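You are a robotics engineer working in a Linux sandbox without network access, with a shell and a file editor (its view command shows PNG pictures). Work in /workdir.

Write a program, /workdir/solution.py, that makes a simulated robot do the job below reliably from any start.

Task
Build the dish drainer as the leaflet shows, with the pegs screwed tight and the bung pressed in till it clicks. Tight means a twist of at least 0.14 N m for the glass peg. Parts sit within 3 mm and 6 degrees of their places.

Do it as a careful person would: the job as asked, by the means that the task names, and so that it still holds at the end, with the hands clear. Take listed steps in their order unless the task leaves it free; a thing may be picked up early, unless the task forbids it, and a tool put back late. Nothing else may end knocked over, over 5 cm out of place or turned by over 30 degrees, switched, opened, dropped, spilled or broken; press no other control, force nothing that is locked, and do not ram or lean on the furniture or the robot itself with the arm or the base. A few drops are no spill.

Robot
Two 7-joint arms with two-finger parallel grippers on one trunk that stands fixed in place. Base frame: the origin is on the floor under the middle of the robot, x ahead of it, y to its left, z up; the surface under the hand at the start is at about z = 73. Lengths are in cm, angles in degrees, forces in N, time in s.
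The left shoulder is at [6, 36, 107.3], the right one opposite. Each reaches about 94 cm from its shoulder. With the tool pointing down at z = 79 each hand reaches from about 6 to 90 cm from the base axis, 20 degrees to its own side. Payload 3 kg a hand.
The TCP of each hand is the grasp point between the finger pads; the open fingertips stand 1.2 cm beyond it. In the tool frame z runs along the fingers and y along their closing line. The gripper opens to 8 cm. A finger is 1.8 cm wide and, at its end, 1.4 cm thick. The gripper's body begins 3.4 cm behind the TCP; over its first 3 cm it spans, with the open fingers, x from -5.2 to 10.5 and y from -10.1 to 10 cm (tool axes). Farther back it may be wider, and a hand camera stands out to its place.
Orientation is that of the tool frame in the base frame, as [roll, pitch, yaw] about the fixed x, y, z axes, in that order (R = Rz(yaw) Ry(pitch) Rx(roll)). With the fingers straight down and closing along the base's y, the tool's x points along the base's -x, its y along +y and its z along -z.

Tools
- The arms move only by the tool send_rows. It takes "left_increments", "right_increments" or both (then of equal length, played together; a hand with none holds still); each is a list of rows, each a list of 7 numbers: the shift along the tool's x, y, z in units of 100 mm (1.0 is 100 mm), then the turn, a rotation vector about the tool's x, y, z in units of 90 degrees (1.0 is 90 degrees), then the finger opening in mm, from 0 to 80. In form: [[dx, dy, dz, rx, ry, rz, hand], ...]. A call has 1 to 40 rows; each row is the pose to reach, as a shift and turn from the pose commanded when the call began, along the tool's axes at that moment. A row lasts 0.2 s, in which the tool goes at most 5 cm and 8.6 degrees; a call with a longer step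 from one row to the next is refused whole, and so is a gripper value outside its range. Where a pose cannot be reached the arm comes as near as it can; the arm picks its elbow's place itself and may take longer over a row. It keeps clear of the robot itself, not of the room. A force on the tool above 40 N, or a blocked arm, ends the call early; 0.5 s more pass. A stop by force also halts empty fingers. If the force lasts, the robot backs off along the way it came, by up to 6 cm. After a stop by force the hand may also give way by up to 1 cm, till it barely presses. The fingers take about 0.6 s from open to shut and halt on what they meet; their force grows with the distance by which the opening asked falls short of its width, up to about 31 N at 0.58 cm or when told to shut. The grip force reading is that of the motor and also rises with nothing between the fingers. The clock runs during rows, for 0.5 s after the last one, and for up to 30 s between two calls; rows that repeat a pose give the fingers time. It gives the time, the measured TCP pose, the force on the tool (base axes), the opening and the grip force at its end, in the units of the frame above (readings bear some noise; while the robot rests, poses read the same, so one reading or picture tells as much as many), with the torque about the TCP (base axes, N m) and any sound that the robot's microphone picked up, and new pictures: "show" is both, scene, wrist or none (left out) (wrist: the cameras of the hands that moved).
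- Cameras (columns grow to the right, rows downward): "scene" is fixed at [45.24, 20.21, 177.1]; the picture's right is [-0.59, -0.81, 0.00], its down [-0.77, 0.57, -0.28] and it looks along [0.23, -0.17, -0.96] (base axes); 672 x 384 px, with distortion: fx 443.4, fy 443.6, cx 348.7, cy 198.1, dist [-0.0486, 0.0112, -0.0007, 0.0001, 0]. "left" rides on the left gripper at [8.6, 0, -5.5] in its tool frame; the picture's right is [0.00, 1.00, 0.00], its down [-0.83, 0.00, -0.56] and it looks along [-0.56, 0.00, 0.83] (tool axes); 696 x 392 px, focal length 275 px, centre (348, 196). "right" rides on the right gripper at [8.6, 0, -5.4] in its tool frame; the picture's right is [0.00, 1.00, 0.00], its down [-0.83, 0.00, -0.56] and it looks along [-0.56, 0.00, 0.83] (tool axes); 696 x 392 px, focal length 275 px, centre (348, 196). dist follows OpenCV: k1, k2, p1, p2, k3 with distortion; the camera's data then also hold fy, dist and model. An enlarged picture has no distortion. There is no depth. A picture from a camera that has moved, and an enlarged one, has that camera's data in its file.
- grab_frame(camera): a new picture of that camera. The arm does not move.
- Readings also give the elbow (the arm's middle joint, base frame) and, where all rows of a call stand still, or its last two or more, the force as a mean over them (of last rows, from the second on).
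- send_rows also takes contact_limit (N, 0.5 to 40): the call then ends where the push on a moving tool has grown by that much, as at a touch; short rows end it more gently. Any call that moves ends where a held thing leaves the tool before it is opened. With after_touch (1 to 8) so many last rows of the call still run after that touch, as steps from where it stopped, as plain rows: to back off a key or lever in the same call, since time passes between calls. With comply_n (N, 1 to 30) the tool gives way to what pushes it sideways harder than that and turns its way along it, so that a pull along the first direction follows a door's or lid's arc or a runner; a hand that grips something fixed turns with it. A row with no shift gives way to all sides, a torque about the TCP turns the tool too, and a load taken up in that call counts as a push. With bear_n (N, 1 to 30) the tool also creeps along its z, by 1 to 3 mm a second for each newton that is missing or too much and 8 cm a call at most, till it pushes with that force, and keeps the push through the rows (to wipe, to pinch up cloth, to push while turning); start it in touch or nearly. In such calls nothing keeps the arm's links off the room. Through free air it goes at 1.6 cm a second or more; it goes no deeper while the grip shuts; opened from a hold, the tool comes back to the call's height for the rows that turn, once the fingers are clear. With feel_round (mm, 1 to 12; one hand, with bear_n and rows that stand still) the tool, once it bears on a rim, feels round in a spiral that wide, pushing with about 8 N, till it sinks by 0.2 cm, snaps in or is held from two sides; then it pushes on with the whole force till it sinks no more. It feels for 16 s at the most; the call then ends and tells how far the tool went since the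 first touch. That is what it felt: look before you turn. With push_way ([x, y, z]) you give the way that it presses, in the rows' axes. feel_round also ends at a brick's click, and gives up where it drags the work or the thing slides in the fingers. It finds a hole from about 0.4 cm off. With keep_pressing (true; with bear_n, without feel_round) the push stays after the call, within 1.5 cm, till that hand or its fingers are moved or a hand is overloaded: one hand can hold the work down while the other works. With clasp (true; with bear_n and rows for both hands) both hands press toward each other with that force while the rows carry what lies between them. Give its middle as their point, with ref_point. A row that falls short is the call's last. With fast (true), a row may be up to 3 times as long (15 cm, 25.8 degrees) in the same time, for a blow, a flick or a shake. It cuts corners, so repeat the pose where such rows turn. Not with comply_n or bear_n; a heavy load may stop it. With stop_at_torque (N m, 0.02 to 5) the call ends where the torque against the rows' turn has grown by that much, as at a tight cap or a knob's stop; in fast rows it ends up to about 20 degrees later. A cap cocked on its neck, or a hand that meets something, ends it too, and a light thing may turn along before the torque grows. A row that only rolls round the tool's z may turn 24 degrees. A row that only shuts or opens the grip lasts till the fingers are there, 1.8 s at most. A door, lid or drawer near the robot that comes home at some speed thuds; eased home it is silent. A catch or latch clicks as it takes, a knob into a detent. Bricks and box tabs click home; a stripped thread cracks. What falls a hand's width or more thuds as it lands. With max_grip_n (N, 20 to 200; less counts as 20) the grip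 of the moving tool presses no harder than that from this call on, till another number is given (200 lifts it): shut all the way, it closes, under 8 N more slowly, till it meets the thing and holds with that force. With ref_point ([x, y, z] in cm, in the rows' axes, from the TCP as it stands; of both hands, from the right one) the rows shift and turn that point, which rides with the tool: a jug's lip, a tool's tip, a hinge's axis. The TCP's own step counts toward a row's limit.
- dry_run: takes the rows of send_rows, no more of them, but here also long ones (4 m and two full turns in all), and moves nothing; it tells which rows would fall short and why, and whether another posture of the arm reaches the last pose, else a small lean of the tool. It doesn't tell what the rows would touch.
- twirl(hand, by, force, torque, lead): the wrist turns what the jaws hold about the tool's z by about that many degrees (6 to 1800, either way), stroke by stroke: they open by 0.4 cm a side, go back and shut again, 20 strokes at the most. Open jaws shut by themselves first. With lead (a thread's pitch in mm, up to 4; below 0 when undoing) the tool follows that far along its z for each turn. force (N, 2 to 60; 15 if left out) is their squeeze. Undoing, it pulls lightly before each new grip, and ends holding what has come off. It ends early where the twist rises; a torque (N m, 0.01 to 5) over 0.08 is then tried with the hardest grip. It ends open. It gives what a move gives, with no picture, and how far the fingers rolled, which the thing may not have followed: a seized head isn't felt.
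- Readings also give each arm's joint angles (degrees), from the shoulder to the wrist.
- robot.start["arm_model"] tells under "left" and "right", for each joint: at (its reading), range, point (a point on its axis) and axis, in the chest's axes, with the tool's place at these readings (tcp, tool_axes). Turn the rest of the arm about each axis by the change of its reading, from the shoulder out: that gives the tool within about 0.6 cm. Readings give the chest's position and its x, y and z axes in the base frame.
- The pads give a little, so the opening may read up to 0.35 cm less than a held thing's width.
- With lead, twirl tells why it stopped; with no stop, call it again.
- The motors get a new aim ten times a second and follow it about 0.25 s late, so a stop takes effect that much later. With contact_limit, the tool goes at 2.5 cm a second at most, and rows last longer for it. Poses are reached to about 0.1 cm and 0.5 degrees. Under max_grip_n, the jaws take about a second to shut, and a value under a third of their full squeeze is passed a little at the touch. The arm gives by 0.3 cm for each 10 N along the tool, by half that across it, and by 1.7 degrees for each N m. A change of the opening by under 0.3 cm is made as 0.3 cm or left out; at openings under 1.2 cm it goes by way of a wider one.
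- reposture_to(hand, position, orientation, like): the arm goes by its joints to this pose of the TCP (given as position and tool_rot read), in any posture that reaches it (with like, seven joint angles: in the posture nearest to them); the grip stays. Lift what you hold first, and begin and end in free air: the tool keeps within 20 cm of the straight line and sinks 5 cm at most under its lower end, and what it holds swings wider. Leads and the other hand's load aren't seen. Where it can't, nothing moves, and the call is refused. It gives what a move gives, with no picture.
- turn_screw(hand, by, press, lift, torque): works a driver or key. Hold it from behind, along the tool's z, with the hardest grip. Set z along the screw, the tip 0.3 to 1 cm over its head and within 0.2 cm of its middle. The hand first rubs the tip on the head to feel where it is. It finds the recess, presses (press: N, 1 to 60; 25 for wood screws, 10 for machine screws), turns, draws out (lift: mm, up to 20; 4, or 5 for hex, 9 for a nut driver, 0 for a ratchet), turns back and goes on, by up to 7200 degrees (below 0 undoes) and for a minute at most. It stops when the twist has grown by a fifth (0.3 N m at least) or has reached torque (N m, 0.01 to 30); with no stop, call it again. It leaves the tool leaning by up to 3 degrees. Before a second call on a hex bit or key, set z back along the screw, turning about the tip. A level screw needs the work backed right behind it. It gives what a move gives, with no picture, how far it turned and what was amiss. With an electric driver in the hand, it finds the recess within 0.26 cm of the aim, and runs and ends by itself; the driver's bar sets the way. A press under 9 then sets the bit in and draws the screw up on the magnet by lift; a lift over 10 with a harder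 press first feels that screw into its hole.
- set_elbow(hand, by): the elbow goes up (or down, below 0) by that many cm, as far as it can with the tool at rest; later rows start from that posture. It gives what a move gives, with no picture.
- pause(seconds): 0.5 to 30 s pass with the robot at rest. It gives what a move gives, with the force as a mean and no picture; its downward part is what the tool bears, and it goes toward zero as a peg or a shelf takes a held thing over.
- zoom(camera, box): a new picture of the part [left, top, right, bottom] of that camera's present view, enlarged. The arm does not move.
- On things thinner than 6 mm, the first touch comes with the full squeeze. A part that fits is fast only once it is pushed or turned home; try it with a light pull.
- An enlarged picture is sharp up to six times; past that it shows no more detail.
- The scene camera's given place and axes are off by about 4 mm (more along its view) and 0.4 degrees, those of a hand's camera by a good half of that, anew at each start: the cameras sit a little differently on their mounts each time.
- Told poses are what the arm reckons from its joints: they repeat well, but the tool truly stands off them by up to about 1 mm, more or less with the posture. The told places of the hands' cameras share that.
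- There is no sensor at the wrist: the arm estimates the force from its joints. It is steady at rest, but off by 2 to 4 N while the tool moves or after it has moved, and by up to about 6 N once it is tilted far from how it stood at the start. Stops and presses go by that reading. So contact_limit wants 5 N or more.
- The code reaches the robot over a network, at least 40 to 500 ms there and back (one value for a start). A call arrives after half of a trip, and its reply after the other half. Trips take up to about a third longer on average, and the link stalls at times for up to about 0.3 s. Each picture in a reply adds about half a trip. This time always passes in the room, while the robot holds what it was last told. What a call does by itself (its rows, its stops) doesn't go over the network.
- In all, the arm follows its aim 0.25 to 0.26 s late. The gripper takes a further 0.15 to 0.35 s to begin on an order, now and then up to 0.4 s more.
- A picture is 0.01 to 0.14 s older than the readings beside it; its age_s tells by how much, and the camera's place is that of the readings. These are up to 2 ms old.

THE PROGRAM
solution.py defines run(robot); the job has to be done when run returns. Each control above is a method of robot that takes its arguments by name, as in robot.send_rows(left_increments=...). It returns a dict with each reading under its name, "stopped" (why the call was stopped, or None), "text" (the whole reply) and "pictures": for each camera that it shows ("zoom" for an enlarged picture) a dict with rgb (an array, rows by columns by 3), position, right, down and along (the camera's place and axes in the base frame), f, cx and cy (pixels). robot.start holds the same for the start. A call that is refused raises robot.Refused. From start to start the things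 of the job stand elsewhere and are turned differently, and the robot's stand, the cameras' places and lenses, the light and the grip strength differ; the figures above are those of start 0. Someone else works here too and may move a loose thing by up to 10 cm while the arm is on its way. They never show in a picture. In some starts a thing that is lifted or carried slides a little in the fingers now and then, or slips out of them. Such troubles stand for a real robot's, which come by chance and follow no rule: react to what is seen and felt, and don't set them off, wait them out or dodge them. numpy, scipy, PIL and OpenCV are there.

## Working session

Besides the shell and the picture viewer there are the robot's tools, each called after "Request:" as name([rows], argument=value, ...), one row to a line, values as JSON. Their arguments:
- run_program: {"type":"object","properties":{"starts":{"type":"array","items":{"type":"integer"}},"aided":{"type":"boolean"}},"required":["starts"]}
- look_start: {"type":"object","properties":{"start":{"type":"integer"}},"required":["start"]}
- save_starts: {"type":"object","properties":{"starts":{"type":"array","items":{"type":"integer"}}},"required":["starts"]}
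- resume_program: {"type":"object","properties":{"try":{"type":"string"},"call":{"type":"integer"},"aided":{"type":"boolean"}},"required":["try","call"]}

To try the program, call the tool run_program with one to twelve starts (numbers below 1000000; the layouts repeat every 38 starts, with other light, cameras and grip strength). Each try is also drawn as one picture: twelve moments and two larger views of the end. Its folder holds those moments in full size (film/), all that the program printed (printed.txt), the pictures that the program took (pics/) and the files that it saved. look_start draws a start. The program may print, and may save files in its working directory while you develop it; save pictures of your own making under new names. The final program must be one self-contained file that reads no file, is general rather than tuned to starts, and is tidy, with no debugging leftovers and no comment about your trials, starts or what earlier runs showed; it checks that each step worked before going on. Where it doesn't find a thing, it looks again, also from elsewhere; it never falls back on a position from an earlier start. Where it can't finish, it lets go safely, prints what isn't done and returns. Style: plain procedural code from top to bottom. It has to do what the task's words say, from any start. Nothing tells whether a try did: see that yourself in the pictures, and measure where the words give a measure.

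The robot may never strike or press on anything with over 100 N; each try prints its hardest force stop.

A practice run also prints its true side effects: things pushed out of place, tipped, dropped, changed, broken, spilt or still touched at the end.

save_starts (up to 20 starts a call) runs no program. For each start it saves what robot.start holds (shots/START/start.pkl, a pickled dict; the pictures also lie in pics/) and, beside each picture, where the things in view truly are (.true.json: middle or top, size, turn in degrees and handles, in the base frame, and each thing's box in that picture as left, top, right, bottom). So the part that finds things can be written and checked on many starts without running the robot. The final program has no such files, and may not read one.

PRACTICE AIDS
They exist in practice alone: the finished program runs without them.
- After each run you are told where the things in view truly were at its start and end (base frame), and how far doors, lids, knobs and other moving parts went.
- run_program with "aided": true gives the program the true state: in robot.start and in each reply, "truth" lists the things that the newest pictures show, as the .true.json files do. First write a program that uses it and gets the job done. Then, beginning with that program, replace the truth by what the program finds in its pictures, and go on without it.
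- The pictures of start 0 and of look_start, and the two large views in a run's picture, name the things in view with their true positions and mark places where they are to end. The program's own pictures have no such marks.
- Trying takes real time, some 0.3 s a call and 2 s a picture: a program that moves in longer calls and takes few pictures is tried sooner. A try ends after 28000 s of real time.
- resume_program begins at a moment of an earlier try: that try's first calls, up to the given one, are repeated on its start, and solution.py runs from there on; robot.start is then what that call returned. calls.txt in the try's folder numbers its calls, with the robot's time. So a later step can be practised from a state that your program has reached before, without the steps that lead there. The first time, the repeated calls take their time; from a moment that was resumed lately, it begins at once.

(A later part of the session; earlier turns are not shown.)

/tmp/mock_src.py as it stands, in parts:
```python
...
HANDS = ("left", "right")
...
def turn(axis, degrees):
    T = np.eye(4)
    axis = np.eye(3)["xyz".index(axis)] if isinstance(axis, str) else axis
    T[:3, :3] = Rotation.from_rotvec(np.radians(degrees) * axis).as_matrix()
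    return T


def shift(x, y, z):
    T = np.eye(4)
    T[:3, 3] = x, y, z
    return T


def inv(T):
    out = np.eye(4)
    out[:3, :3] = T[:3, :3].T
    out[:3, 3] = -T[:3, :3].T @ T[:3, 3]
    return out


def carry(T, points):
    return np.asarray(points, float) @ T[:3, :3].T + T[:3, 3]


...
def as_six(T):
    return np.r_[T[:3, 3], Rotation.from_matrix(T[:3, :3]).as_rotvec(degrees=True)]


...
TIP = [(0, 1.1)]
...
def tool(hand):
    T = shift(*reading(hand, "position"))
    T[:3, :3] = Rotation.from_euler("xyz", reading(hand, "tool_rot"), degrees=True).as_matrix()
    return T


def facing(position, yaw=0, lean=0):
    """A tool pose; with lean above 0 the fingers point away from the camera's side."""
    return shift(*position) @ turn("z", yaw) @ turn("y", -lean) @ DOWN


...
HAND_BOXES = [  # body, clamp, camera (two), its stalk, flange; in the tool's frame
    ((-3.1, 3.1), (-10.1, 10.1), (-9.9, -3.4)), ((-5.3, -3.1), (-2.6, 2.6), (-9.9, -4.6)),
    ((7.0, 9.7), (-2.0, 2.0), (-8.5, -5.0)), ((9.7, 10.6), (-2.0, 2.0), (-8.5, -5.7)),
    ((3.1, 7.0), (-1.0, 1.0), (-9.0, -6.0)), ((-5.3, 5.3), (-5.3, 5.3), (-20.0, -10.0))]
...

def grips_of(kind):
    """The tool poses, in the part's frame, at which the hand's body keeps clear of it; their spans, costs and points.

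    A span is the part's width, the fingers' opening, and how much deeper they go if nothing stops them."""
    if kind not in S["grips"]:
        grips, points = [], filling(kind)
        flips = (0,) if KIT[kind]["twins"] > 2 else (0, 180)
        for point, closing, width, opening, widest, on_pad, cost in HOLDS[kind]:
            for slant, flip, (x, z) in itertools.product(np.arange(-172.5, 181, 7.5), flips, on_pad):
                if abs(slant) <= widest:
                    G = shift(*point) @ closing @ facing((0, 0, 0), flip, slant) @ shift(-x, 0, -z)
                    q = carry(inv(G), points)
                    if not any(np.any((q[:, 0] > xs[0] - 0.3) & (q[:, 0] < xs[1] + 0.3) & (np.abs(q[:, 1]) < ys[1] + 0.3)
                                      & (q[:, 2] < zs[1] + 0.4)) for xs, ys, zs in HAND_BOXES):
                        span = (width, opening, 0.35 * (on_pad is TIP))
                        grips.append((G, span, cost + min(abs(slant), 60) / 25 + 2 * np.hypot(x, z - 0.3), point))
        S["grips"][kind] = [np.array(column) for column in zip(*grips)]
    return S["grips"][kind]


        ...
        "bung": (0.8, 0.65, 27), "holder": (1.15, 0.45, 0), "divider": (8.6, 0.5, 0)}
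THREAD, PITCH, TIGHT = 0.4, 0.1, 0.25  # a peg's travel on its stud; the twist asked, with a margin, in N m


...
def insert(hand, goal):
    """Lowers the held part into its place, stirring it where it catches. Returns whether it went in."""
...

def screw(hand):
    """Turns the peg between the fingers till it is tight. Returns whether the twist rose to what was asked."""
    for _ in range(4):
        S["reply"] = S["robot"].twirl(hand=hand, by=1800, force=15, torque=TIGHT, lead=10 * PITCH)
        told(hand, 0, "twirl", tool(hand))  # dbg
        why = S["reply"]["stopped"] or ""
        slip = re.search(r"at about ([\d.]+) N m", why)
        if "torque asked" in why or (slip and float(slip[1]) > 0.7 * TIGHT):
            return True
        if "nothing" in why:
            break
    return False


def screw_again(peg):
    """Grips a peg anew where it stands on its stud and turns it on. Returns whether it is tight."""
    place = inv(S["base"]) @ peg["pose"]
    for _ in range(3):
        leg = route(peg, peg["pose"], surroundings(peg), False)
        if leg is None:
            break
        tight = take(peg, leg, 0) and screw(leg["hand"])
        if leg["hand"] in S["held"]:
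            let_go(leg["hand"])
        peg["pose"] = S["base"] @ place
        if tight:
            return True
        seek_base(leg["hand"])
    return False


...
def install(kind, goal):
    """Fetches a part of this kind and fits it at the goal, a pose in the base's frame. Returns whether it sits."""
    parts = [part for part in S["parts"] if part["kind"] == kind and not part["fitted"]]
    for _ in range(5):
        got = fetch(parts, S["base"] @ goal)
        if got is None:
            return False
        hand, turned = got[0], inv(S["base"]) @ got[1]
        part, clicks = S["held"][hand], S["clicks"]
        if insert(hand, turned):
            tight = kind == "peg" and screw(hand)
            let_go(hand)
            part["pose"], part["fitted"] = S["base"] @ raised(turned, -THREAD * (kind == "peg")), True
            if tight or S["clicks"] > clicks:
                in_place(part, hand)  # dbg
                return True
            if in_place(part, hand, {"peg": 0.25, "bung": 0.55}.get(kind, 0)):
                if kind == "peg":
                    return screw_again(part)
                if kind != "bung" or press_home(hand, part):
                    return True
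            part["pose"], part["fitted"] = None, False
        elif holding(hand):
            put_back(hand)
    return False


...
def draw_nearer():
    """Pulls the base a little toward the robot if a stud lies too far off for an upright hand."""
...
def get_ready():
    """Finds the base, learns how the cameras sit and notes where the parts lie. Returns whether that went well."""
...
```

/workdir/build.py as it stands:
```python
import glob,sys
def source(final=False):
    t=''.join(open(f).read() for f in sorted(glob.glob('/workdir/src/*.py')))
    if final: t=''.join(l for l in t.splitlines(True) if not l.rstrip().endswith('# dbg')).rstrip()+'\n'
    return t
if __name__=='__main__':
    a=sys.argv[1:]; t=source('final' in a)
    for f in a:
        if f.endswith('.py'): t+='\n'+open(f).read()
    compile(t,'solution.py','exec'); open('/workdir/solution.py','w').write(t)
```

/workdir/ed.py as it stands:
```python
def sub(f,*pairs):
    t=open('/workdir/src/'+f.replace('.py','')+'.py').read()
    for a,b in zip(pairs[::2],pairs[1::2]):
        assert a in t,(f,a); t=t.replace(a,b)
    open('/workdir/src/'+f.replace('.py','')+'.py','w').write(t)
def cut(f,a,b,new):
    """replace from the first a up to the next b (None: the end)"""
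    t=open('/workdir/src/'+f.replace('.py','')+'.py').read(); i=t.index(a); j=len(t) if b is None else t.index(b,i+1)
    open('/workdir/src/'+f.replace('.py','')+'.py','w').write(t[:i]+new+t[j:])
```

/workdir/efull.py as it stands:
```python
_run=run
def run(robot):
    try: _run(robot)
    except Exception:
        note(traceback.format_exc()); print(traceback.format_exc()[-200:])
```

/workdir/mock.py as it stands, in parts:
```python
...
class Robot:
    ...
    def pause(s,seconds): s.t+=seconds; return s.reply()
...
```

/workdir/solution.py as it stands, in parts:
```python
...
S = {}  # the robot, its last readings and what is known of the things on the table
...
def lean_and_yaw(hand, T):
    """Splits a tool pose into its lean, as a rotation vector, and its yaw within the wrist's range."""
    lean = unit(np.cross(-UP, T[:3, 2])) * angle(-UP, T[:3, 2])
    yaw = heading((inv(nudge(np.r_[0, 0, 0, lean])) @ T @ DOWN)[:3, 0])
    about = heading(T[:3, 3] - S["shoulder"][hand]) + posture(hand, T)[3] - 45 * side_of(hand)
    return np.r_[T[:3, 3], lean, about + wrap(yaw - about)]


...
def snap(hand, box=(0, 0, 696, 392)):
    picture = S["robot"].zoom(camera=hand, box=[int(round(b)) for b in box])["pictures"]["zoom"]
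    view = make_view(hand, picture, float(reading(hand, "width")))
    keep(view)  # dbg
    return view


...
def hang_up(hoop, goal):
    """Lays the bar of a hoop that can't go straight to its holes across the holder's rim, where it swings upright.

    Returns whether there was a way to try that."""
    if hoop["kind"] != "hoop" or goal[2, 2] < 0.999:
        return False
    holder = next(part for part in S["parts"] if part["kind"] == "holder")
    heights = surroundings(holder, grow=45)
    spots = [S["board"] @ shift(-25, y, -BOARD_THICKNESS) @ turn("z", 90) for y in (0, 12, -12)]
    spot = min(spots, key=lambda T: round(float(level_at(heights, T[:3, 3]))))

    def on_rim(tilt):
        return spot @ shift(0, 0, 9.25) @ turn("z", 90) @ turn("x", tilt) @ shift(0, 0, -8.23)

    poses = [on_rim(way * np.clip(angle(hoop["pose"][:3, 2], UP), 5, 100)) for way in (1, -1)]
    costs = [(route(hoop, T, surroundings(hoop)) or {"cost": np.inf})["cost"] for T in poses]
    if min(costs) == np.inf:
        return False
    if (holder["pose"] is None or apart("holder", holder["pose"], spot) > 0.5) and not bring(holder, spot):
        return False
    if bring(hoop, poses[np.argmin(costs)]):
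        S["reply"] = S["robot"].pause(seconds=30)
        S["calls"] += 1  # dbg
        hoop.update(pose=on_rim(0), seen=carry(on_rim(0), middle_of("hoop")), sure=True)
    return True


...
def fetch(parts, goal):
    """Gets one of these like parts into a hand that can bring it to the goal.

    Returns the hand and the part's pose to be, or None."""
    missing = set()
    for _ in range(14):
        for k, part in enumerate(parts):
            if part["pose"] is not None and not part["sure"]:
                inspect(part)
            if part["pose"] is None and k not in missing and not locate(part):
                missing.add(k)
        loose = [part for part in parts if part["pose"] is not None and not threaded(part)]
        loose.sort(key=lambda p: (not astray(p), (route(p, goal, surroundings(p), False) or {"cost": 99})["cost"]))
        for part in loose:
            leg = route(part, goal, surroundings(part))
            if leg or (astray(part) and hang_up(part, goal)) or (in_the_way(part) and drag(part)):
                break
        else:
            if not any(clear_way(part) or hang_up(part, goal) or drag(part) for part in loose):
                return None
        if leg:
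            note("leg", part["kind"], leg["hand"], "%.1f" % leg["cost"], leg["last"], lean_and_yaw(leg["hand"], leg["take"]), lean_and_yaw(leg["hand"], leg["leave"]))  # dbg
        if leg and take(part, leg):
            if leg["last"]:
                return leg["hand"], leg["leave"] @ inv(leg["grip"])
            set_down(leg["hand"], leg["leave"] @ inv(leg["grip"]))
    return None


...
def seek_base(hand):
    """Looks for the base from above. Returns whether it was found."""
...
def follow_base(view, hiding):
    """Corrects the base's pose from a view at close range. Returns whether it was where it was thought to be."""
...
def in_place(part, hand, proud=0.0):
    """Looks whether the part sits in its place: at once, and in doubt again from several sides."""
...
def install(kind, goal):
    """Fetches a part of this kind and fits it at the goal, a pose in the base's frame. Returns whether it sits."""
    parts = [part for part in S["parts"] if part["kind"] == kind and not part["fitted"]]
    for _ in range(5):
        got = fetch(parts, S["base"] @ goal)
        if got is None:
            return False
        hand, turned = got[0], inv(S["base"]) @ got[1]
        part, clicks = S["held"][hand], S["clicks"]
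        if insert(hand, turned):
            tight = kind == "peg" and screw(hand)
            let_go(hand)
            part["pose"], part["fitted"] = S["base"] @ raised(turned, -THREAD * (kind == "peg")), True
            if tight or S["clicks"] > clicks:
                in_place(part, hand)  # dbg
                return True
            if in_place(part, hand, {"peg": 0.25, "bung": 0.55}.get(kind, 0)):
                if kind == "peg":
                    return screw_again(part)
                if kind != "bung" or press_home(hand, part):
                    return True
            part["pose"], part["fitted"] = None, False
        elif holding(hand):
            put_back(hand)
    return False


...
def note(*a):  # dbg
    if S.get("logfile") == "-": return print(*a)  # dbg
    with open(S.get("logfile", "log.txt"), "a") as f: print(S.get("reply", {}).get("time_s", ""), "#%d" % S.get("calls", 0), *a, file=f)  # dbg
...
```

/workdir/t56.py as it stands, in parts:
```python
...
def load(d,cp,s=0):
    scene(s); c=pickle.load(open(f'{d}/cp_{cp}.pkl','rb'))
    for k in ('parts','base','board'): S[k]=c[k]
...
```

View /workdir/runs/021_start161/film.png

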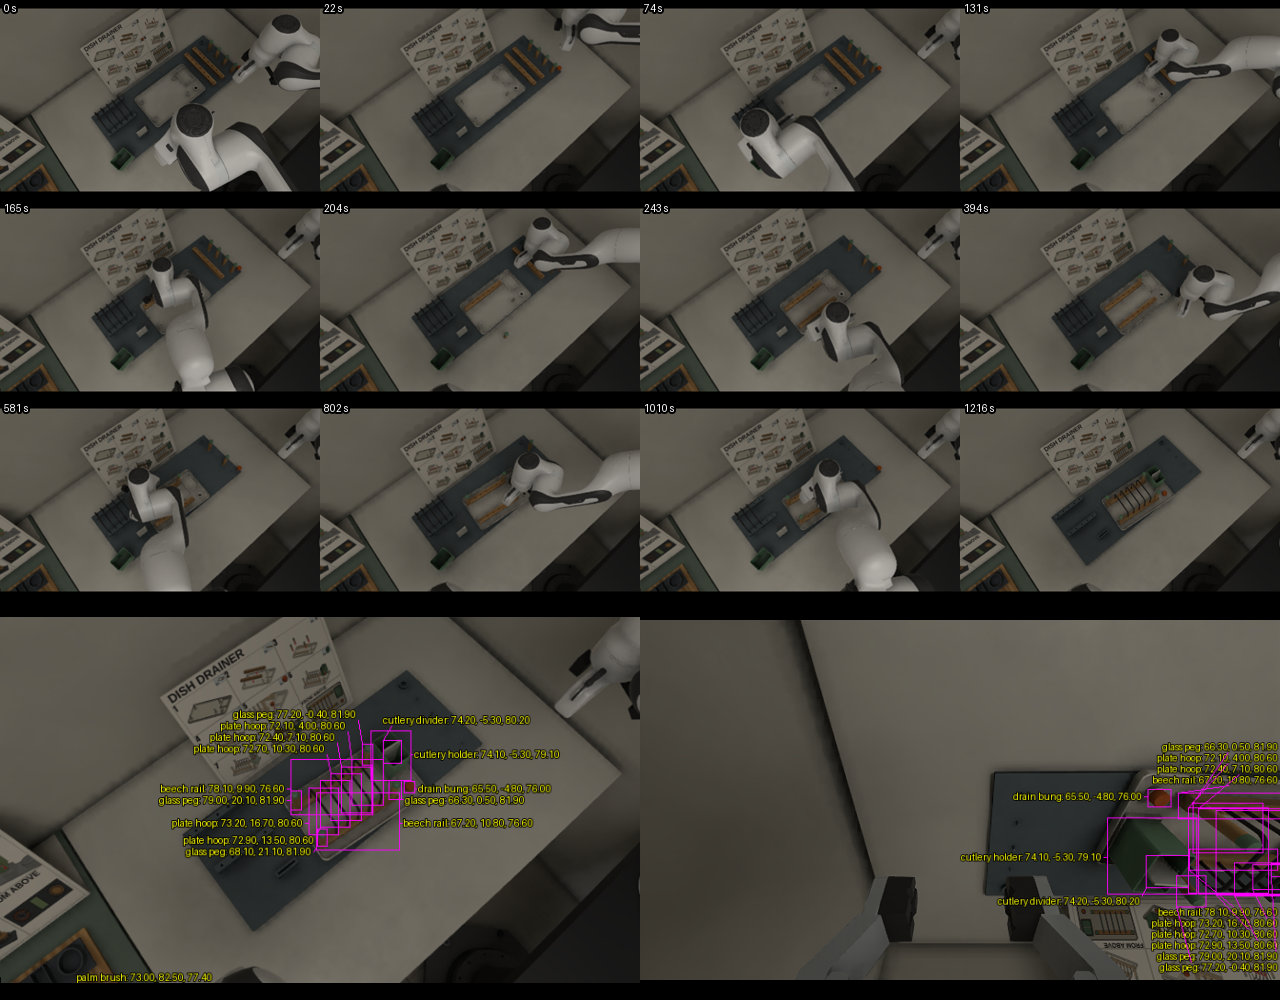

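```bash
cd /workdir && ls shots/0 shots/0/pics; python3 - <<'E'
import json,glob
for f in glob.glob('/workdir/shots/0/**/*scene*.true.json',recursive=True):
    t=json.load(open(f))
    t=t if isinstance(t,list) else t.get('things',t)
    for x in t: print(json.dumps(x)[:260])
E
```

```text
shots/0:
pics
start.pkl

shots/0/pics:
000_left.json
000_left.png
000_left.true.json
000_right.json
000_right.png
000_right.true.json
000_scene.json
000_scene.png
000_scene.true.json
{"name": "beech rail", "centre": [72.5, -22.7, 75.0], "size": [23.0, 2.2, 2.0], "yaw": 0.0, "tilt": 0, "foot_top_z": [74.0, 76.0], "box": [391, 94, 457, 170]}
{"name": "beech rail", "centre": [80.1, -30.2, 75.0], "size": [23.0, 2.2, 2.0], "yaw": 5.0, "tilt": 0, "foot_top_z": [74.0, 76.0], "box": [392, 60, 462, 128]}
{"name": "plate hoop", "centre": [79.5, 32.9, 78.8], "size": [0.6, 11.8, 8.8], "yaw": -90.0, "tilt": 0, "foot_top_z": [74.4, 83.2], "box": [197, 212, 231, 257]}
{"name": "plate hoop", "centre": [79.5, 29.7, 78.8], "size": [0.6, 11.8, 8.8], "yaw": -90.0, "tilt": 0, "foot_top_z": [74.4, 83.2], "box": [209, 204, 243, 249]}
{"name": "plate hoop", "centre": [79.5, 26.5, 78.8], "size": [0.6, 11.8, 8.8], "yaw": -90.0, "tilt": 0, "foot_top_z": [74.4, 83.2], "box": [221, 196, 254, 241]}
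{"name": "plate hoop", "centre": [79.5, 23.3, 78.8], "size": [0.6, 11.8, 8.8], "yaw": -90.0, "tilt": 0, "foot_top_z": [74.4, 83.2], "box": [233, 188, 264, 232]}
{"name": "plate hoop", "centre": [79.5, 20.1, 78.8], "size": [0.6, 11.8, 8.8], "yaw": -90.0, "tilt": 0, "foot_top_z": [74.4, 83.2], "box": [245, 179, 269, 213]}
{"name": "cutlery holder", "centre": [61.3, 32.1, 78.5], "size": [5.6, 8.4, 9.0], "yaw": -29.0, "tilt": 0, "foot_top_z": [74.0, 83.0], "box": [237, 282, 285, 315]}
{"name": "cutlery divider", "centre": [64.2, 21.3, 79.2], "size": [4.9, 0.4, 10.4], "yaw": -90.0, "tilt": 2, "foot_top_z": [74.0, 84.4]}
{"name": "glass peg", "centre": [61.0, -35.0, 78.3], "size": [1.9, 1.9, 8.6], "yaw": 90.0, "tilt": 0, "foot_top_z": [74.0, 82.6], "box": [485, 122, 502, 143]}
{"name": "glass peg", "centre": [66.8, -35.0, 78.3], "size": [1.9, 1.9, 8.6], "yaw": 90.0, "tilt": 0, "foot_top_z": [74.0, 82.6], "box": [469, 104, 486, 126]}
{"name": "glass peg", "centre": [72.6, -35.0, 78.3], "size": [1.9, 1.9, 8.6], "yaw": 90.0, "tilt": 0, "foot_top_z": [74.0, 82.6], "box": [455, 87, 470, 110]}
{"name": "glass peg", "centre": [78.4, -35.0, 78.3], "size": [1.9, 1.9, 8.6], "yaw": 90.0, "tilt": 0, "foot_top_z": [74.0, 82.6], "box": [440, 70, 455, 94]}
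{"name": "drain bung", "centre": [75.4, -38.7, 75.1], "size": [2.4, 2.4, 2.2], "yaw": 101.0, "tilt": 0, "foot_top_z": [74.0, 76.2], "box": [458, 84, 469, 93]}
{"name": "drainer base", "centre": [71.5, -1.5, 76.2], "size": [32.0, 19.0, 4.5], "yaw": -90.0, "tilt": 0, "foot_top_z": [74.0, 78.5], "box": [335, 118, 431, 206]}
{"name": "grey parts board", "centre": [72.5, -1.5, 74.8], "size": [76.0, 30.0, 3.6], "yaw": -90.0, "tilt": 0, "foot_top_z": [73.0, 76.6], "box": [191, 59, 509, 326]}
```

View /workdir/start0/pics/000_scene.png

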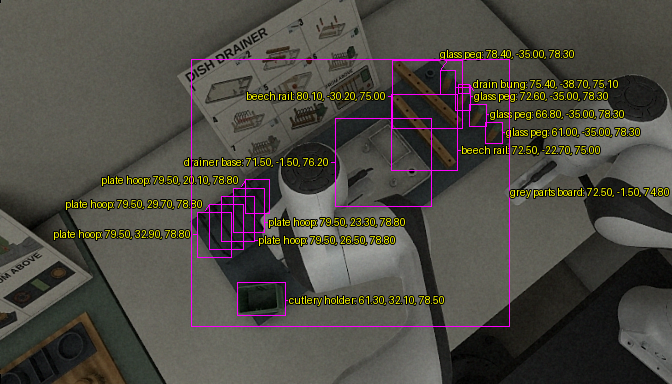

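```bash
cd /workdir && cat ed.py && cp -r src src_021 && python3 build.py final && awk 'length>120{print FILENAME": "FNR": "length}' solution.py; python3 -m pyflakes solution.py 2>&1 | head; python3 -m pycodestyle --max-line-length=120 solution.py 2>&1 | head -20; wc solution.py; cat mock.py | head -60
```

```text
def sub(f,*pairs):
    t=open('/workdir/src/'+f.replace('.py','')+'.py').read()
    for a,b in zip(pairs[::2],pairs[1::2]):
        assert a in t,(f,a); t=t.replace(a,b)
    open('/workdir/src/'+f.replace('.py','')+'.py','w').write(t)
def cut(f,a,b,new):
    """replace from the first a up to the next b (None: the end)"""
    t=open('/workdir/src/'+f.replace('.py','')+'.py').read(); i=t.index(a); j=len(t) if b is None else t.index(b,i+1)
    open('/workdir/src/'+f.replace('.py','')+'.py','w').write(t[:i]+new+t[j:])
python3.13: No module named pyflakes
python3.13: No module named pycodestyle
 1954 12378 93793 solution.py
"""smoke test of the control flow: python3 mock.py START [extra.py]; vision is stubbed by the truth"""
import sys,os,build,json,pickle,time
s=int(sys.argv[1]); G={}
src=build.source()+('\n'+open(sys.argv[2]).read() if len(sys.argv)>2 else '')
open('/tmp/mock_src.py','w').write(src)
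exec(compile(src,'/tmp/mock_src.py','exec'),G); globals().update(G)
import t13
t13.scene(s); TRUE=[dict(p) for p in t13.S['parts']]; B=t13.S['base'].copy()
if os.environ.get('FALL'):
    H=[p for p in TRUE if p['kind']=='hoop']; D=[p for p in TRUE if p['kind']=='divider'][0]
    H[0]['pose']=B@resting('hoop',turn('z',30)@turn('x',90),-19,26,-1); D['pose']=B@resting('divider',turn('z',70)@turn('x',90),-2.5,28,0)
start=pickle.load(open(f'/workdir/shots/{s}/start.pkl','rb'))
os.makedirs('/tmp/mock',exist_ok=True); os.chdir('/tmp/mock'); open('log.txt','w')
class Robot:
    class Refused(Exception): pass
    def __init__(s):
        s.start=start; s.r=dict(start); s.t=0; s.T={}; s.w={h:8. for h in HANDS}; s.held={}; s.mount={}
        for h in HANDS:
            T=shift(*start[h+'_position']); T[:3,:3]=Rotation.from_euler('xyz',start[h+'_tool_rot'],degrees=True).as_matrix(); s.T[h]=T
            s.mount[h]=inv(T)@camera_pose(start['pictures'][h])
    def reply(s,stopped=None,**k):
        r=dict(s.r,time_s=round(s.t,1),stopped=stopped,text=s.__dict__.pop('text',''),**k)
        for h in HANDS:
            r[h+'_position']=list(s.T[h][:3,3]); r[h+'_tool_rot']=list(Rotation.from_matrix(s.T[h][:3,:3]).as_euler('xyz',degrees=True)); r[h+'_width']=s.w[h]
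        return r
    def send_rows(s,left_increments=None,right_increments=None,**o):
        stopped=None
        for h,rows in (('left',left_increments),('right',right_increments)):
            if not rows: continue
            json.dumps([rows,o]); assert 1<=len(rows)<=40; A=s.T[h]; k=3 if o.get('fast') else 1
            for row in rows:
                T=A@nudge(np.array(row[:6])*(10,10,10,90,90,90)); d=as_six(inv(s.T[h])@T)
                assert np.linalg.norm(d[:3])<=5*k and (np.linalg.norm(d[3:])<=8.6*k or (abs(d[5])<=24 and np.hypot(d[3],d[4])<.01)),('step',d)
                assert 0<=row[6]<=80
                s.T[h]=T; s.t+=.2
                if not np.isfinite(G['strain'](h,T)) and 'base' in G['S']: G['note']('MOCK: strained',h,T[:3,3])
            w=rows[-1][6]/10
            if h in s.held:
                p,I,pw=s.held[h]; p['pose']=s.T[h]@I
                if w>pw:
                    del s.held[h]
                    if p['kind']=='hoop' and abs(p['pose'][2,2])<.5:
                        p['pose']=shift(*carry(p['pose'],(0,0,8.23)))@turn('z',heading(p['pose'][:3,0]))@shift(0,0,-8.23); G['note']('MOCK hang',p['pose'][:3,3])
                    if p['kind']=='bung': p['pose']=levelled('bung',p['pose'])
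                else: w=pw
            elif w<.1:
                for p in TRUE:
                    q=carry(inv(s.T[h])@p['pose'],np.vstack([filling(p['kind'])]*1)); q=q[(abs(q[:,0])<1.3)&(abs(q[:,2]-.3)<1.2)&(abs(q[:,1])<s.w[h]/2)]
                    if len(q):
                        pw=min((x[2] for x in HOLDS[p['kind']]),key=lambda x:abs(x-2*abs(q[:,1]).max()-.05)); s.held[h]=(p,inv(s.T[h])@p['pose'],pw); w=pw; break
            s.w[h]=w
        s.t+=.7
        if o.get('contact_limit')==27: s.text='heard: snap'
        if 'stop_at_torque' in o: stopped='torque'
        return s.reply(stopped)
    def zoom(s,camera,box):
        assert all(isinstance(b,int) for b in box) and 0<=box[0]<box[2]<=696 and 0<=box[1]<box[3]<=392,box
        C=s.T[camera]@s.mount[camera]; k=696/(box[2]-box[0]); s.t+=.3
        return s.reply(pictures={'zoom':{'rgb':np.full((392,696,3),120,np.uint8),'position':C[:3,3],'right':C[:3,0],'down':C[:3,1],'along':C[:3,2],'f':275*k,'cx':(348-box[0])*k,'cy':(196-box[1])*k}})
    def twirl(s,**k): s.t+=50; s.w[k['hand']]=2.6; s.held.pop(k['hand'],0); return s.reply('torque asked')Traceback (most recent call last):
  File "/workdir/build.py", line 10, in <module>
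    compile(t,'solution.py','exec'); open('/workdir/solution.py','w').write(t)
    ~~~~~~~^^^^^^^^^^^^^^^^^^^^^^^^
  File "solution.py", line 1522
    for k, part in enumerate(parts):
    ^^
IndentationError: expected an indented block after 'if' statement on line 1521
```

```bash
cd /workdir && python3 - <<'E'
from ed import *
sub('60_handle','''        if leg:
            note("leg", part["kind"], leg["hand"], "%.1f" % leg["cost"], leg["last"], lean_and_yaw(leg["hand"], leg["take"]), lean_and_yaw(leg["hand"], leg["leave"]))  # dbg
''','''        if leg: note("leg", part["kind"], leg["hand"], "%.1f" % leg["cost"], leg["last"], lean_and_yaw(leg["hand"], leg["take"]), lean_and_yaw(leg["hand"], leg["leave"]))  # dbg
''',
'''        S["reply"] = S["robot"].pause(seconds=30)
''','''        S["reply"] = S["robot"].pause(seconds=30)  # till it has stopped swinging
''')
sub('70_fit','''            if tight or S["clicks"] > clicks:
                in_place(part, hand)  # dbg
                return True
''','''            if tight or S["clicks"] > clicks:
                if not follow_base(snap(hand), []):  # the twist may have shifted it
                    seek_base(hand)
                return True
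''')
E
python3 build.py final && awk 'length>120{print FNR": "length": "$0}' solution.py; wc solution.py
```

```text
1198: 121:                     if not any(np.any((q[:, 0] > xs[0] - 0.3) & (q[:, 0] < xs[1] + 0.3) & (np.abs(q[:, 1]) < ys[1] + 0.3)
1611: 121:         poses.append(shift(radius * np.cos(a), radius * np.sin(a), 0) @ here @ turn("z", 2.5 * radius * np.sin(1.7 * a)))
 1896 11792 89134 solution.py
```

```bash
cd /workdir && for d in runs/01[3679]_* runs/02[01]_*; do n=$(grep -c "twirl" $d/log.txt); m=$(grep -c "shut on nothing" $d/log.txt); if [ "$m" != 0 ]; then echo "$d twirls $n nothing $m"; grep "twirl" $d/log.txt | sed -E 's/^([0-9.]+ #[0-9]+).* T (\[[^]]*\]).*twirl/\1 T \2/' | cut -c1-170; fi; done; echo; cat runs/01[3679]_*/log.txt runs/02[01]_*/log.txt | grep twirl | sed -E 's/.*strokes: [0-9]+//' | sed -E 's/[0-9.]+/N/g' | sort | uniq -c
```

```text
runs/016_start3 twirls 4 nothing 1
257.4 #97 T [ 0.23  0.28 -0.02] fingers rolled: 1010.0 | strokes: 7
307.5 #98 T [ 0.    0.   -0.04] fingers rolled: 492.0 | strokes: 4 | stopped: the grip shut on nothing
309.7 #99 T [ 0.    0.   -0.04] fingers rolled: 0.0 | strokes: 0 | stopped: the jaws are shut, and hold nothing
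311.9 #100 T [-0.01  0.01 -0.05] fingers rolled: 0.0 | strokes: 0 | stopped: the jaws are shut, and hold nothing
runs/021_start161 twirls 11 nothing 2
319.8 #135 T [ 0.03  0.   -0.06] fingers rolled: 1100.0 | strokes: 7
374.1 #136 T [0.18 0.05 0.13] fingers rolled: 376.0 | strokes: 6 | stopped: the twist at the wrist rose to the torque asked for
485.6 #167 T [0.12 0.11 0.1 ] fingers rolled: 1110.0 | strokes: 7
551.1 #168 T [0.11 0.16 0.01] fingers rolled: 720.0 | strokes: 7
581.2 #169 T [0.21 0.09 0.08] fingers rolled: 129.0 | strokes: 2 | stopped: the grip shut on nothing
624.0 #188 T [0.09 0.04 0.07] fingers rolled: 108.0 | strokes: 2 | stopped: the grip shut on nothing
673.2 #199 T [ 0.1   0.03 -0.07] fingers rolled: 276.0 | strokes: 5 | stopped: the twist at the wrist rose to the torque asked for
756.1 #213 T [0.29 0.03 0.01] fingers rolled: 1010.0 | strokes: 7
801.9 #214 T [ 0.3  -0.04 -0.08] fingers rolled: 442.0 | strokes: 5 | stopped: the twist at the wrist rose to the torque asked for
909.5 #244 T [ 0.21 -0.09 -0.09] fingers rolled: 1110.0 | strokes: 7
956.2 #245 T [ 0.22  0.06 -0.18] fingers rolled: 401.0 | strokes: 5 | stopped: the twist at the wrist rose to the torque asked for
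runs/021_start174 twirls 12 nothing 2
259.2 #93 T [ 0.24  0.12 -0.03] fingers rolled: 1010.0 | strokes: 7
305.6 #94 T [ 0.02  0.1  -0.06] fingers rolled: 441.0 | strokes: 5 | stopped: the twist at the wrist rose to the torque asked for
419.0 #127 T [ 0.01  0.18 -0.1 ] fingers rolled: 1110.0 | strokes: 7
464.2 #128 T [ 0.1   0.24 -0.1 ] fingers rolled: 365.0 | strokes: 5 | stopped: the twist at the wrist rose to the torque asked for
548.5 #143 T [ 0.22  0.1  -0.16] fingers rolled: 1020.0 | strokes: 7
609.5 #144 T [-0.01  0.04  0.05] fingers rolled: 636.0 | strokes: 6
675.5 #145 T [ 0.18  0.11 -0.06] fingers rolled: 980.0 | strokes: 6
753.2 #146 T [-0.01  0.07  0.06] fingers rolled: 851.0 | strokes: 6 | stopped: the grip shut on nothing
804.7 #164 T [0.21 0.09 0.03] fingers rolled: 236.0 | strokes: 3 | stopped: the grip shut on nothing
844.9 #175 T [ 0.06  0.   -0.11] fingers rolled: 145.0 | strokes: 4 | stopped: the twist at the wrist rose to the torque asked for
955.6 #206 T [ 0.01  0.08 -0.03] fingers rolled: 1130.0 | strokes: 7
1002.9 #207 T [0.   0.17 0.06] fingers rolled: 426.0 | strokes: 5 | stopped: the twist at the wrist rose to the torque asked for

    282 
     12  | stopped: it turns too hard, or the strokes slip, at about N N m
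      5  | stopped: the grip shut on nothing
      2  | stopped: the jaws are shut, and hold nothing
    161  | stopped: the twist at the wrist rose to the torque asked for
```

```bash
cd /workdir && grep -o "at about [0-9.]* N m" runs/01[3679]_*/log.txt runs/02[01]_*/log.txt; grep -h "torque asked" runs/021_*/log.txt | sed -E 's/.*twirl //' | awk '{print $3, $6}' | tr '\n' ';' | head -c 900; echo; ls runs | cut -c1-3 | uniq -c; grep -h -i "twirl" runs/010*/log.txt runs/011*/log.txt | sed -E 's/^([0-9.]+ #[0-9]+).* T (\[[^]]*\]).*twirl/\1 T \2/' | cut -c1-190 | head -40
```

```text
runs/013_start0/log.txt:at about 0.21 N m
runs/013_start0/log.txt:at about 0.22 N m
runs/013_start15/log.txt:at about 0.23 N m
runs/013_start5/log.txt:at about 0.24 N m
runs/013_start8/log.txt:at about 0.23 N m
runs/016_start19/log.txt:at about 0.23 N m
runs/016_start9/log.txt:at about 0.23 N m
runs/019_start24/log.txt:at about 0.24 N m
runs/019_start24/log.txt:at about 0.23 N m
runs/019_start26/log.txt:at about 0.24 N m
runs/019_start27/log.txt:at about 0.23 N m
runs/021_start177/log.txt:at about 0.21 N m
466.0 5;375.0 5;442.0 5;441.0 5;467.0 5;390.0 5;544.0 6;390.0 5;441.0 5;320.0 4;570.0 6;320.0 4;441.0 5;311.0 4;415.0 5;442.0 5;453.0 5;467.0 5;416.0 5;441.0 5;441.0 6;467.0 5;415.0 5;441.0 5;376.0 6;276.0 5;442.0 5;401.0 5;443.0 5;311.0 4;432.0 5;416.0 5;442.0 5;364.0 5;416.0 5;442.0 5;441.0 5;390.0 6;441.0 6;544.0 6;441.0 5;365.0 5;145.0 4;426.0 5;442.0 5;554.0 6;364.0 5;
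      1 002
      1 003
      1 004
      1 005
      8 006
     12 007
      4 008
      3 009
      2 010
      4 011
      3 012
     12 013
     12 014
      6 015
     12 016
     12 017
     12 018
     12 019
     12 020
     12 021
    peg_test(-STUD_X,STUD_Y[0],'twirl'); peg_test(-STUD_X,STUD_Y[1],'own')
636.5 #343 T [0.05 0.04 0.01] hardest press of base, trunk or arm so far: 151 N | stops so far: 7, the hardest at 40 N | fingers rolled: 1030.0 | strokes: 7
689.8 #344 T [-0.06 -0.11  0.05] hardest press of base, trunk or arm so far: 151 N | stops so far: 7, the hardest at 40 N | fingers rolled: 425.0 | strokes: 6 | stopped: the twist at the wri
214.8 #89 T [0.11 0.08 0.  ] fingers rolled: 1010.0 | strokes: 7
261.1 #90 T [0.15 0.14 0.07] fingers rolled: 457.0 | strokes: 5 | stopped: the twist at the wrist rose to the torque asked for
342.5 #106 T [-0.06  0.25  0.18] fingers rolled: 1010.0 | strokes: 7
389.4 #107 T [ 0.1  -0.08 -0.03] fingers rolled: 467.0 | strokes: 5 | stopped: the twist at the wrist rose to the torque asked for
1057.3 #443 T [ 0.22 -0.03  0.12] 0.35 fingers rolled: 90.0 | strokes: 2
1072.6 #449 T [ 0.15  0.15 -0.03] 0.5 fingers rolled: 90.0 | strokes: 2
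1087.6 #455 T [ 0.25 -0.17  0.11] 0.8 fingers rolled: 90.0 | strokes: 2
521.6 #222 T [0.13 0.03 0.19] fingers rolled: 1120.0 | strokes: 7
568.8 #223 T [ 0.2  -0.08  0.  ] fingers rolled: 390.0 | strokes: 5 | stopped: the twist at the wrist rose to the torque asked for
1635.5 #642 T [-0.17 -0.11 -0.05] 0.35 fingers rolled: 90.0 | strokes: 2
1652.9 #648 T [ 0.05 -0.05  0.  ] 0.5 fingers rolled: 90.0 | strokes: 2
1670.4 #654 T [-0.04  0.16 -0.08] 0.8 fingers rolled: 90.0 | strokes: 2
239.7 #105 T [ 0.1   0.03 -0.03] fingers rolled: 1020.0 | strokes: 7
286.0 #106 T [ 0.04 -0.13  0.08] fingers rolled: 453.0 | strokes: 5 | stopped: the twist at the wrist rose to the torque asked for
367.2 #122 T [-0.04  0.07  0.18] fingers rolled: 1010.0 | strokes: 7
414.1 #123 T [ 0.05 -0.02  0.11] fingers rolled: 468.0 | strokes: 5 | stopped: the twist at the wrist rose to the torque asked for
1129.3 #476 T [ 0.2  -0.38 -0.09] 0.35 fingers rolled: 90.0 | strokes: 2
1144.2 #482 T [0.21 0.06 0.06] 0.5 fingers rolled: 90.0 | strokes: 2
1159.9 #488 T [ 0.27 -0.4  -0.05] 0.8 fingers rolled: 90.0 | strokes: 2
232.3 #103 T [-0.01  0.07  0.05] fingers rolled: 1020.0 | strokes: 7
278.2 #104 T [0.07 0.   0.  ] fingers rolled: 441.0 | strokes: 5 | stopped: it turns too hard, or the strokes slip, at about 0.21 N m
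360.0 #120 T [-0.08 -0.01 -0.04] fingers rolled: 1030.0 | strokes: 7
405.6 #121 T [ 0.    0.29 -0.1 ] fingers rolled: 441.0 | strokes: 5 | stopped: the twist at the wrist rose to the torque asked for
1016.1 #415 T [-0.35 -0.16  0.14] 0.35 fingers rolled: 90.0 | strokes: 2
1032.5 #422 T [-0.53 -0.14 -0.05] 0.5 fingers rolled: 90.0 | strokes: 2
1048.2 #429 T [-0.29 -0.33 -0.01] 0.8 fingers rolled: 90.0 | strokes: 2
```

```bash
cd /workdir && python3 - <<'E'
from ed import *
sub('70_fit','''THREAD, PITCH, TIGHT = 0.4, 0.1, 0.25  # a peg's travel on its stud; the twist asked, with a margin, in N m
''','''THREAD, PITCH = 0.4, 0.1  # a peg's travel on its stud, in all and in one turn
TIGHT = 0.14  # in N m; more than this is asked of the wrist, whose twist is only an estimate
''',
'''def screw(hand):
    """Turns the peg between the fingers till it is tight. Returns whether the twist rose to what was asked."""
''','''def screw(hand, squeeze, torque):
    """Turns the peg between the fingers till its twist rises to this torque. Returns whether it is surely tight."""
''',
'force=15, torque=TIGHT, lead','force=squeeze, torque=torque, lead',
'> 0.7 * TIGHT','> 1.25 * TIGHT',
'''    place = inv(S["base"]) @ peg["pose"]
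    for _ in range(3):''','''    place = inv(S["base"]) @ peg["pose"]
    for _ in range(5):''',
'and screw(leg["hand"])','and screw(leg["hand"], 30, 0.2)',
'and screw(hand)','and screw(hand, 15, 0.25)',
'''        poses.append(shift(radius * np.cos(a), radius * np.sin(a), 0) @ here @ turn("z", 2.5 * radius * np.sin(1.7 * a)))
''','''        twist = turn("z", 2.5 * radius * np.sin(1.7 * a))
        poses.append(shift(radius * np.cos(a), radius * np.sin(a), 0) @ here @ twist)
''')
cut('50_plan','''                if abs(slant) <= widest:''','''        S["grips"][kind] = [np.array''','''                G = shift(*point) @ closing @ facing((0, 0, 0), flip, slant) @ shift(-x, 0, -z)
                if abs(slant) <= widest and not meets_body(carry(inv(G), points)):
                    span = (width, opening, 0.35 * (on_pad is TIP))
                    grips.append((G, span, cost + min(abs(slant), 60) / 25 + 2 * np.hypot(x, z - 0.3), point))
''')
sub('50_plan','''def grips_of(kind):''','''def meets_body(points):
    """Whether any of these points of the tool's frame is at, or behind, the hand's body."""
    x, y, z = points.T
    return any(np.any((x > xs[0] - 0.3) & (x < xs[1] + 0.3) & (np.abs(y) < ys[1] + 0.3) & (z < zs[1] + 0.4))
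               for xs, ys, zs in HAND_BOXES)


def grips_of(kind):''')
sub('80_run','''def never''','') if 0 else None
E
grep -n "def clear_hands" src/*.py
cat > e15.py <<'E'
_screw = screw
def screw(hand, squeeze, torque):
    return _screw(hand, *S.get("variant", (squeeze, torque)))
def build(to_do):
    get_ready(); draw_nearer()
    for kind, goal in to_do[:4]:
        before = [id(p) for p in S["parts"] if p["fitted"]]
        note("STEP", kind, install(kind, goal))
        if kind == "peg":
            peg = next(p for p in S["parts"] if p["fitted"] and id(p) not in before)
            for variant in ((30, 0.2), (30, 0.2), (30, 0.2), (15, 0.2)):
                S["variant"] = variant; was = S["base"]; t = S["reply"]["time_s"]
                ok = screw_again(peg)
                hand = min(HANDS, key=lambda h: np.linalg.norm(tool(h)[:2, 3] - peg["pose"][:2, 3]))
                follow_base(snap(hand), []) or seek_base(hand)
                note("AGAIN", variant, ok, as_six(inv(was) @ S["base"]), "%.0f s" % (S["reply"]["time_s"] - t))
                del S["variant"]
E
cat efull.py >> e15.py; python3 - <<'E'
import time,numpy as np,sys
sys.path.insert(0,'/workdir')
import build,glob
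old=''.join(open(f).read() for f in sorted(glob.glob('/workdir/src_021/*.py')))
A={};B={}
exec(old,A); exec(build.source(),B)
for G in (A,B): G['S']['grips']={}
for k in A['KIT']:
    t=time.time(); a=A['grips_of'](k); t1=time.time(); b=B['grips_of'](k)
    print(k,len(a[0]),all(np.allclose(x,y) for x,y in zip(a,b)),round(t1-t,2),round(time.time()-t1,2))
E
python3 mock.py 3 e15.py 2>&1 | tail -5; grep -E "AGAIN|STEP|Trace" /tmp/mock/log.txt
```

```text
src/80_run.py:30:def clear_hands():
rail 1004 True 0.14 0.22
peg 148 True 0.02 0.03
hoop 1478 True 0.16 0.34
bung 672 True 0.1 0.09
holder 538 True 0.08 0.09
divider 628 True 0.06 0.08
The dish drainer is built.
sim 753 s, calls 228, cpu 7 s strained rows: 0
72.1 #64 STEP rail True
116.6 #95 STEP rail True
187.6 #114 STEP peg True
246.7 #124 AGAIN (30, 0.2) True [0. 0. 0. 0. 0. 0.] 59 s
305.8 #134 AGAIN (30, 0.2) True [0. 0. 0. 0. 0. 0.] 59 s
364.9 #144 AGAIN (30, 0.2) True [0. 0. 0. 0. 0. 0.] 59 s
424.0 #154 AGAIN (15, 0.2) True [0. 0. 0. 0. 0. 0.] 59 s
514.3 #187 STEP peg True
573.4 #197 AGAIN (30, 0.2) True [0. 0. 0. 0. 0. 0.] 59 s
632.5 #207 AGAIN (30, 0.2) True [0. 0. 0. 0. 0. 0.] 59 s
691.6 #217 AGAIN (30, 0.2) True [0. 0. 0. 0. 0. 0.] 59 s
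750.7 #227 AGAIN (15, 0.2) True [0. 0. 0. 0. 0. 0.] 59 s
```

```bash
cd /workdir && python3 build.py e15.py
```

```text
(no output)
```

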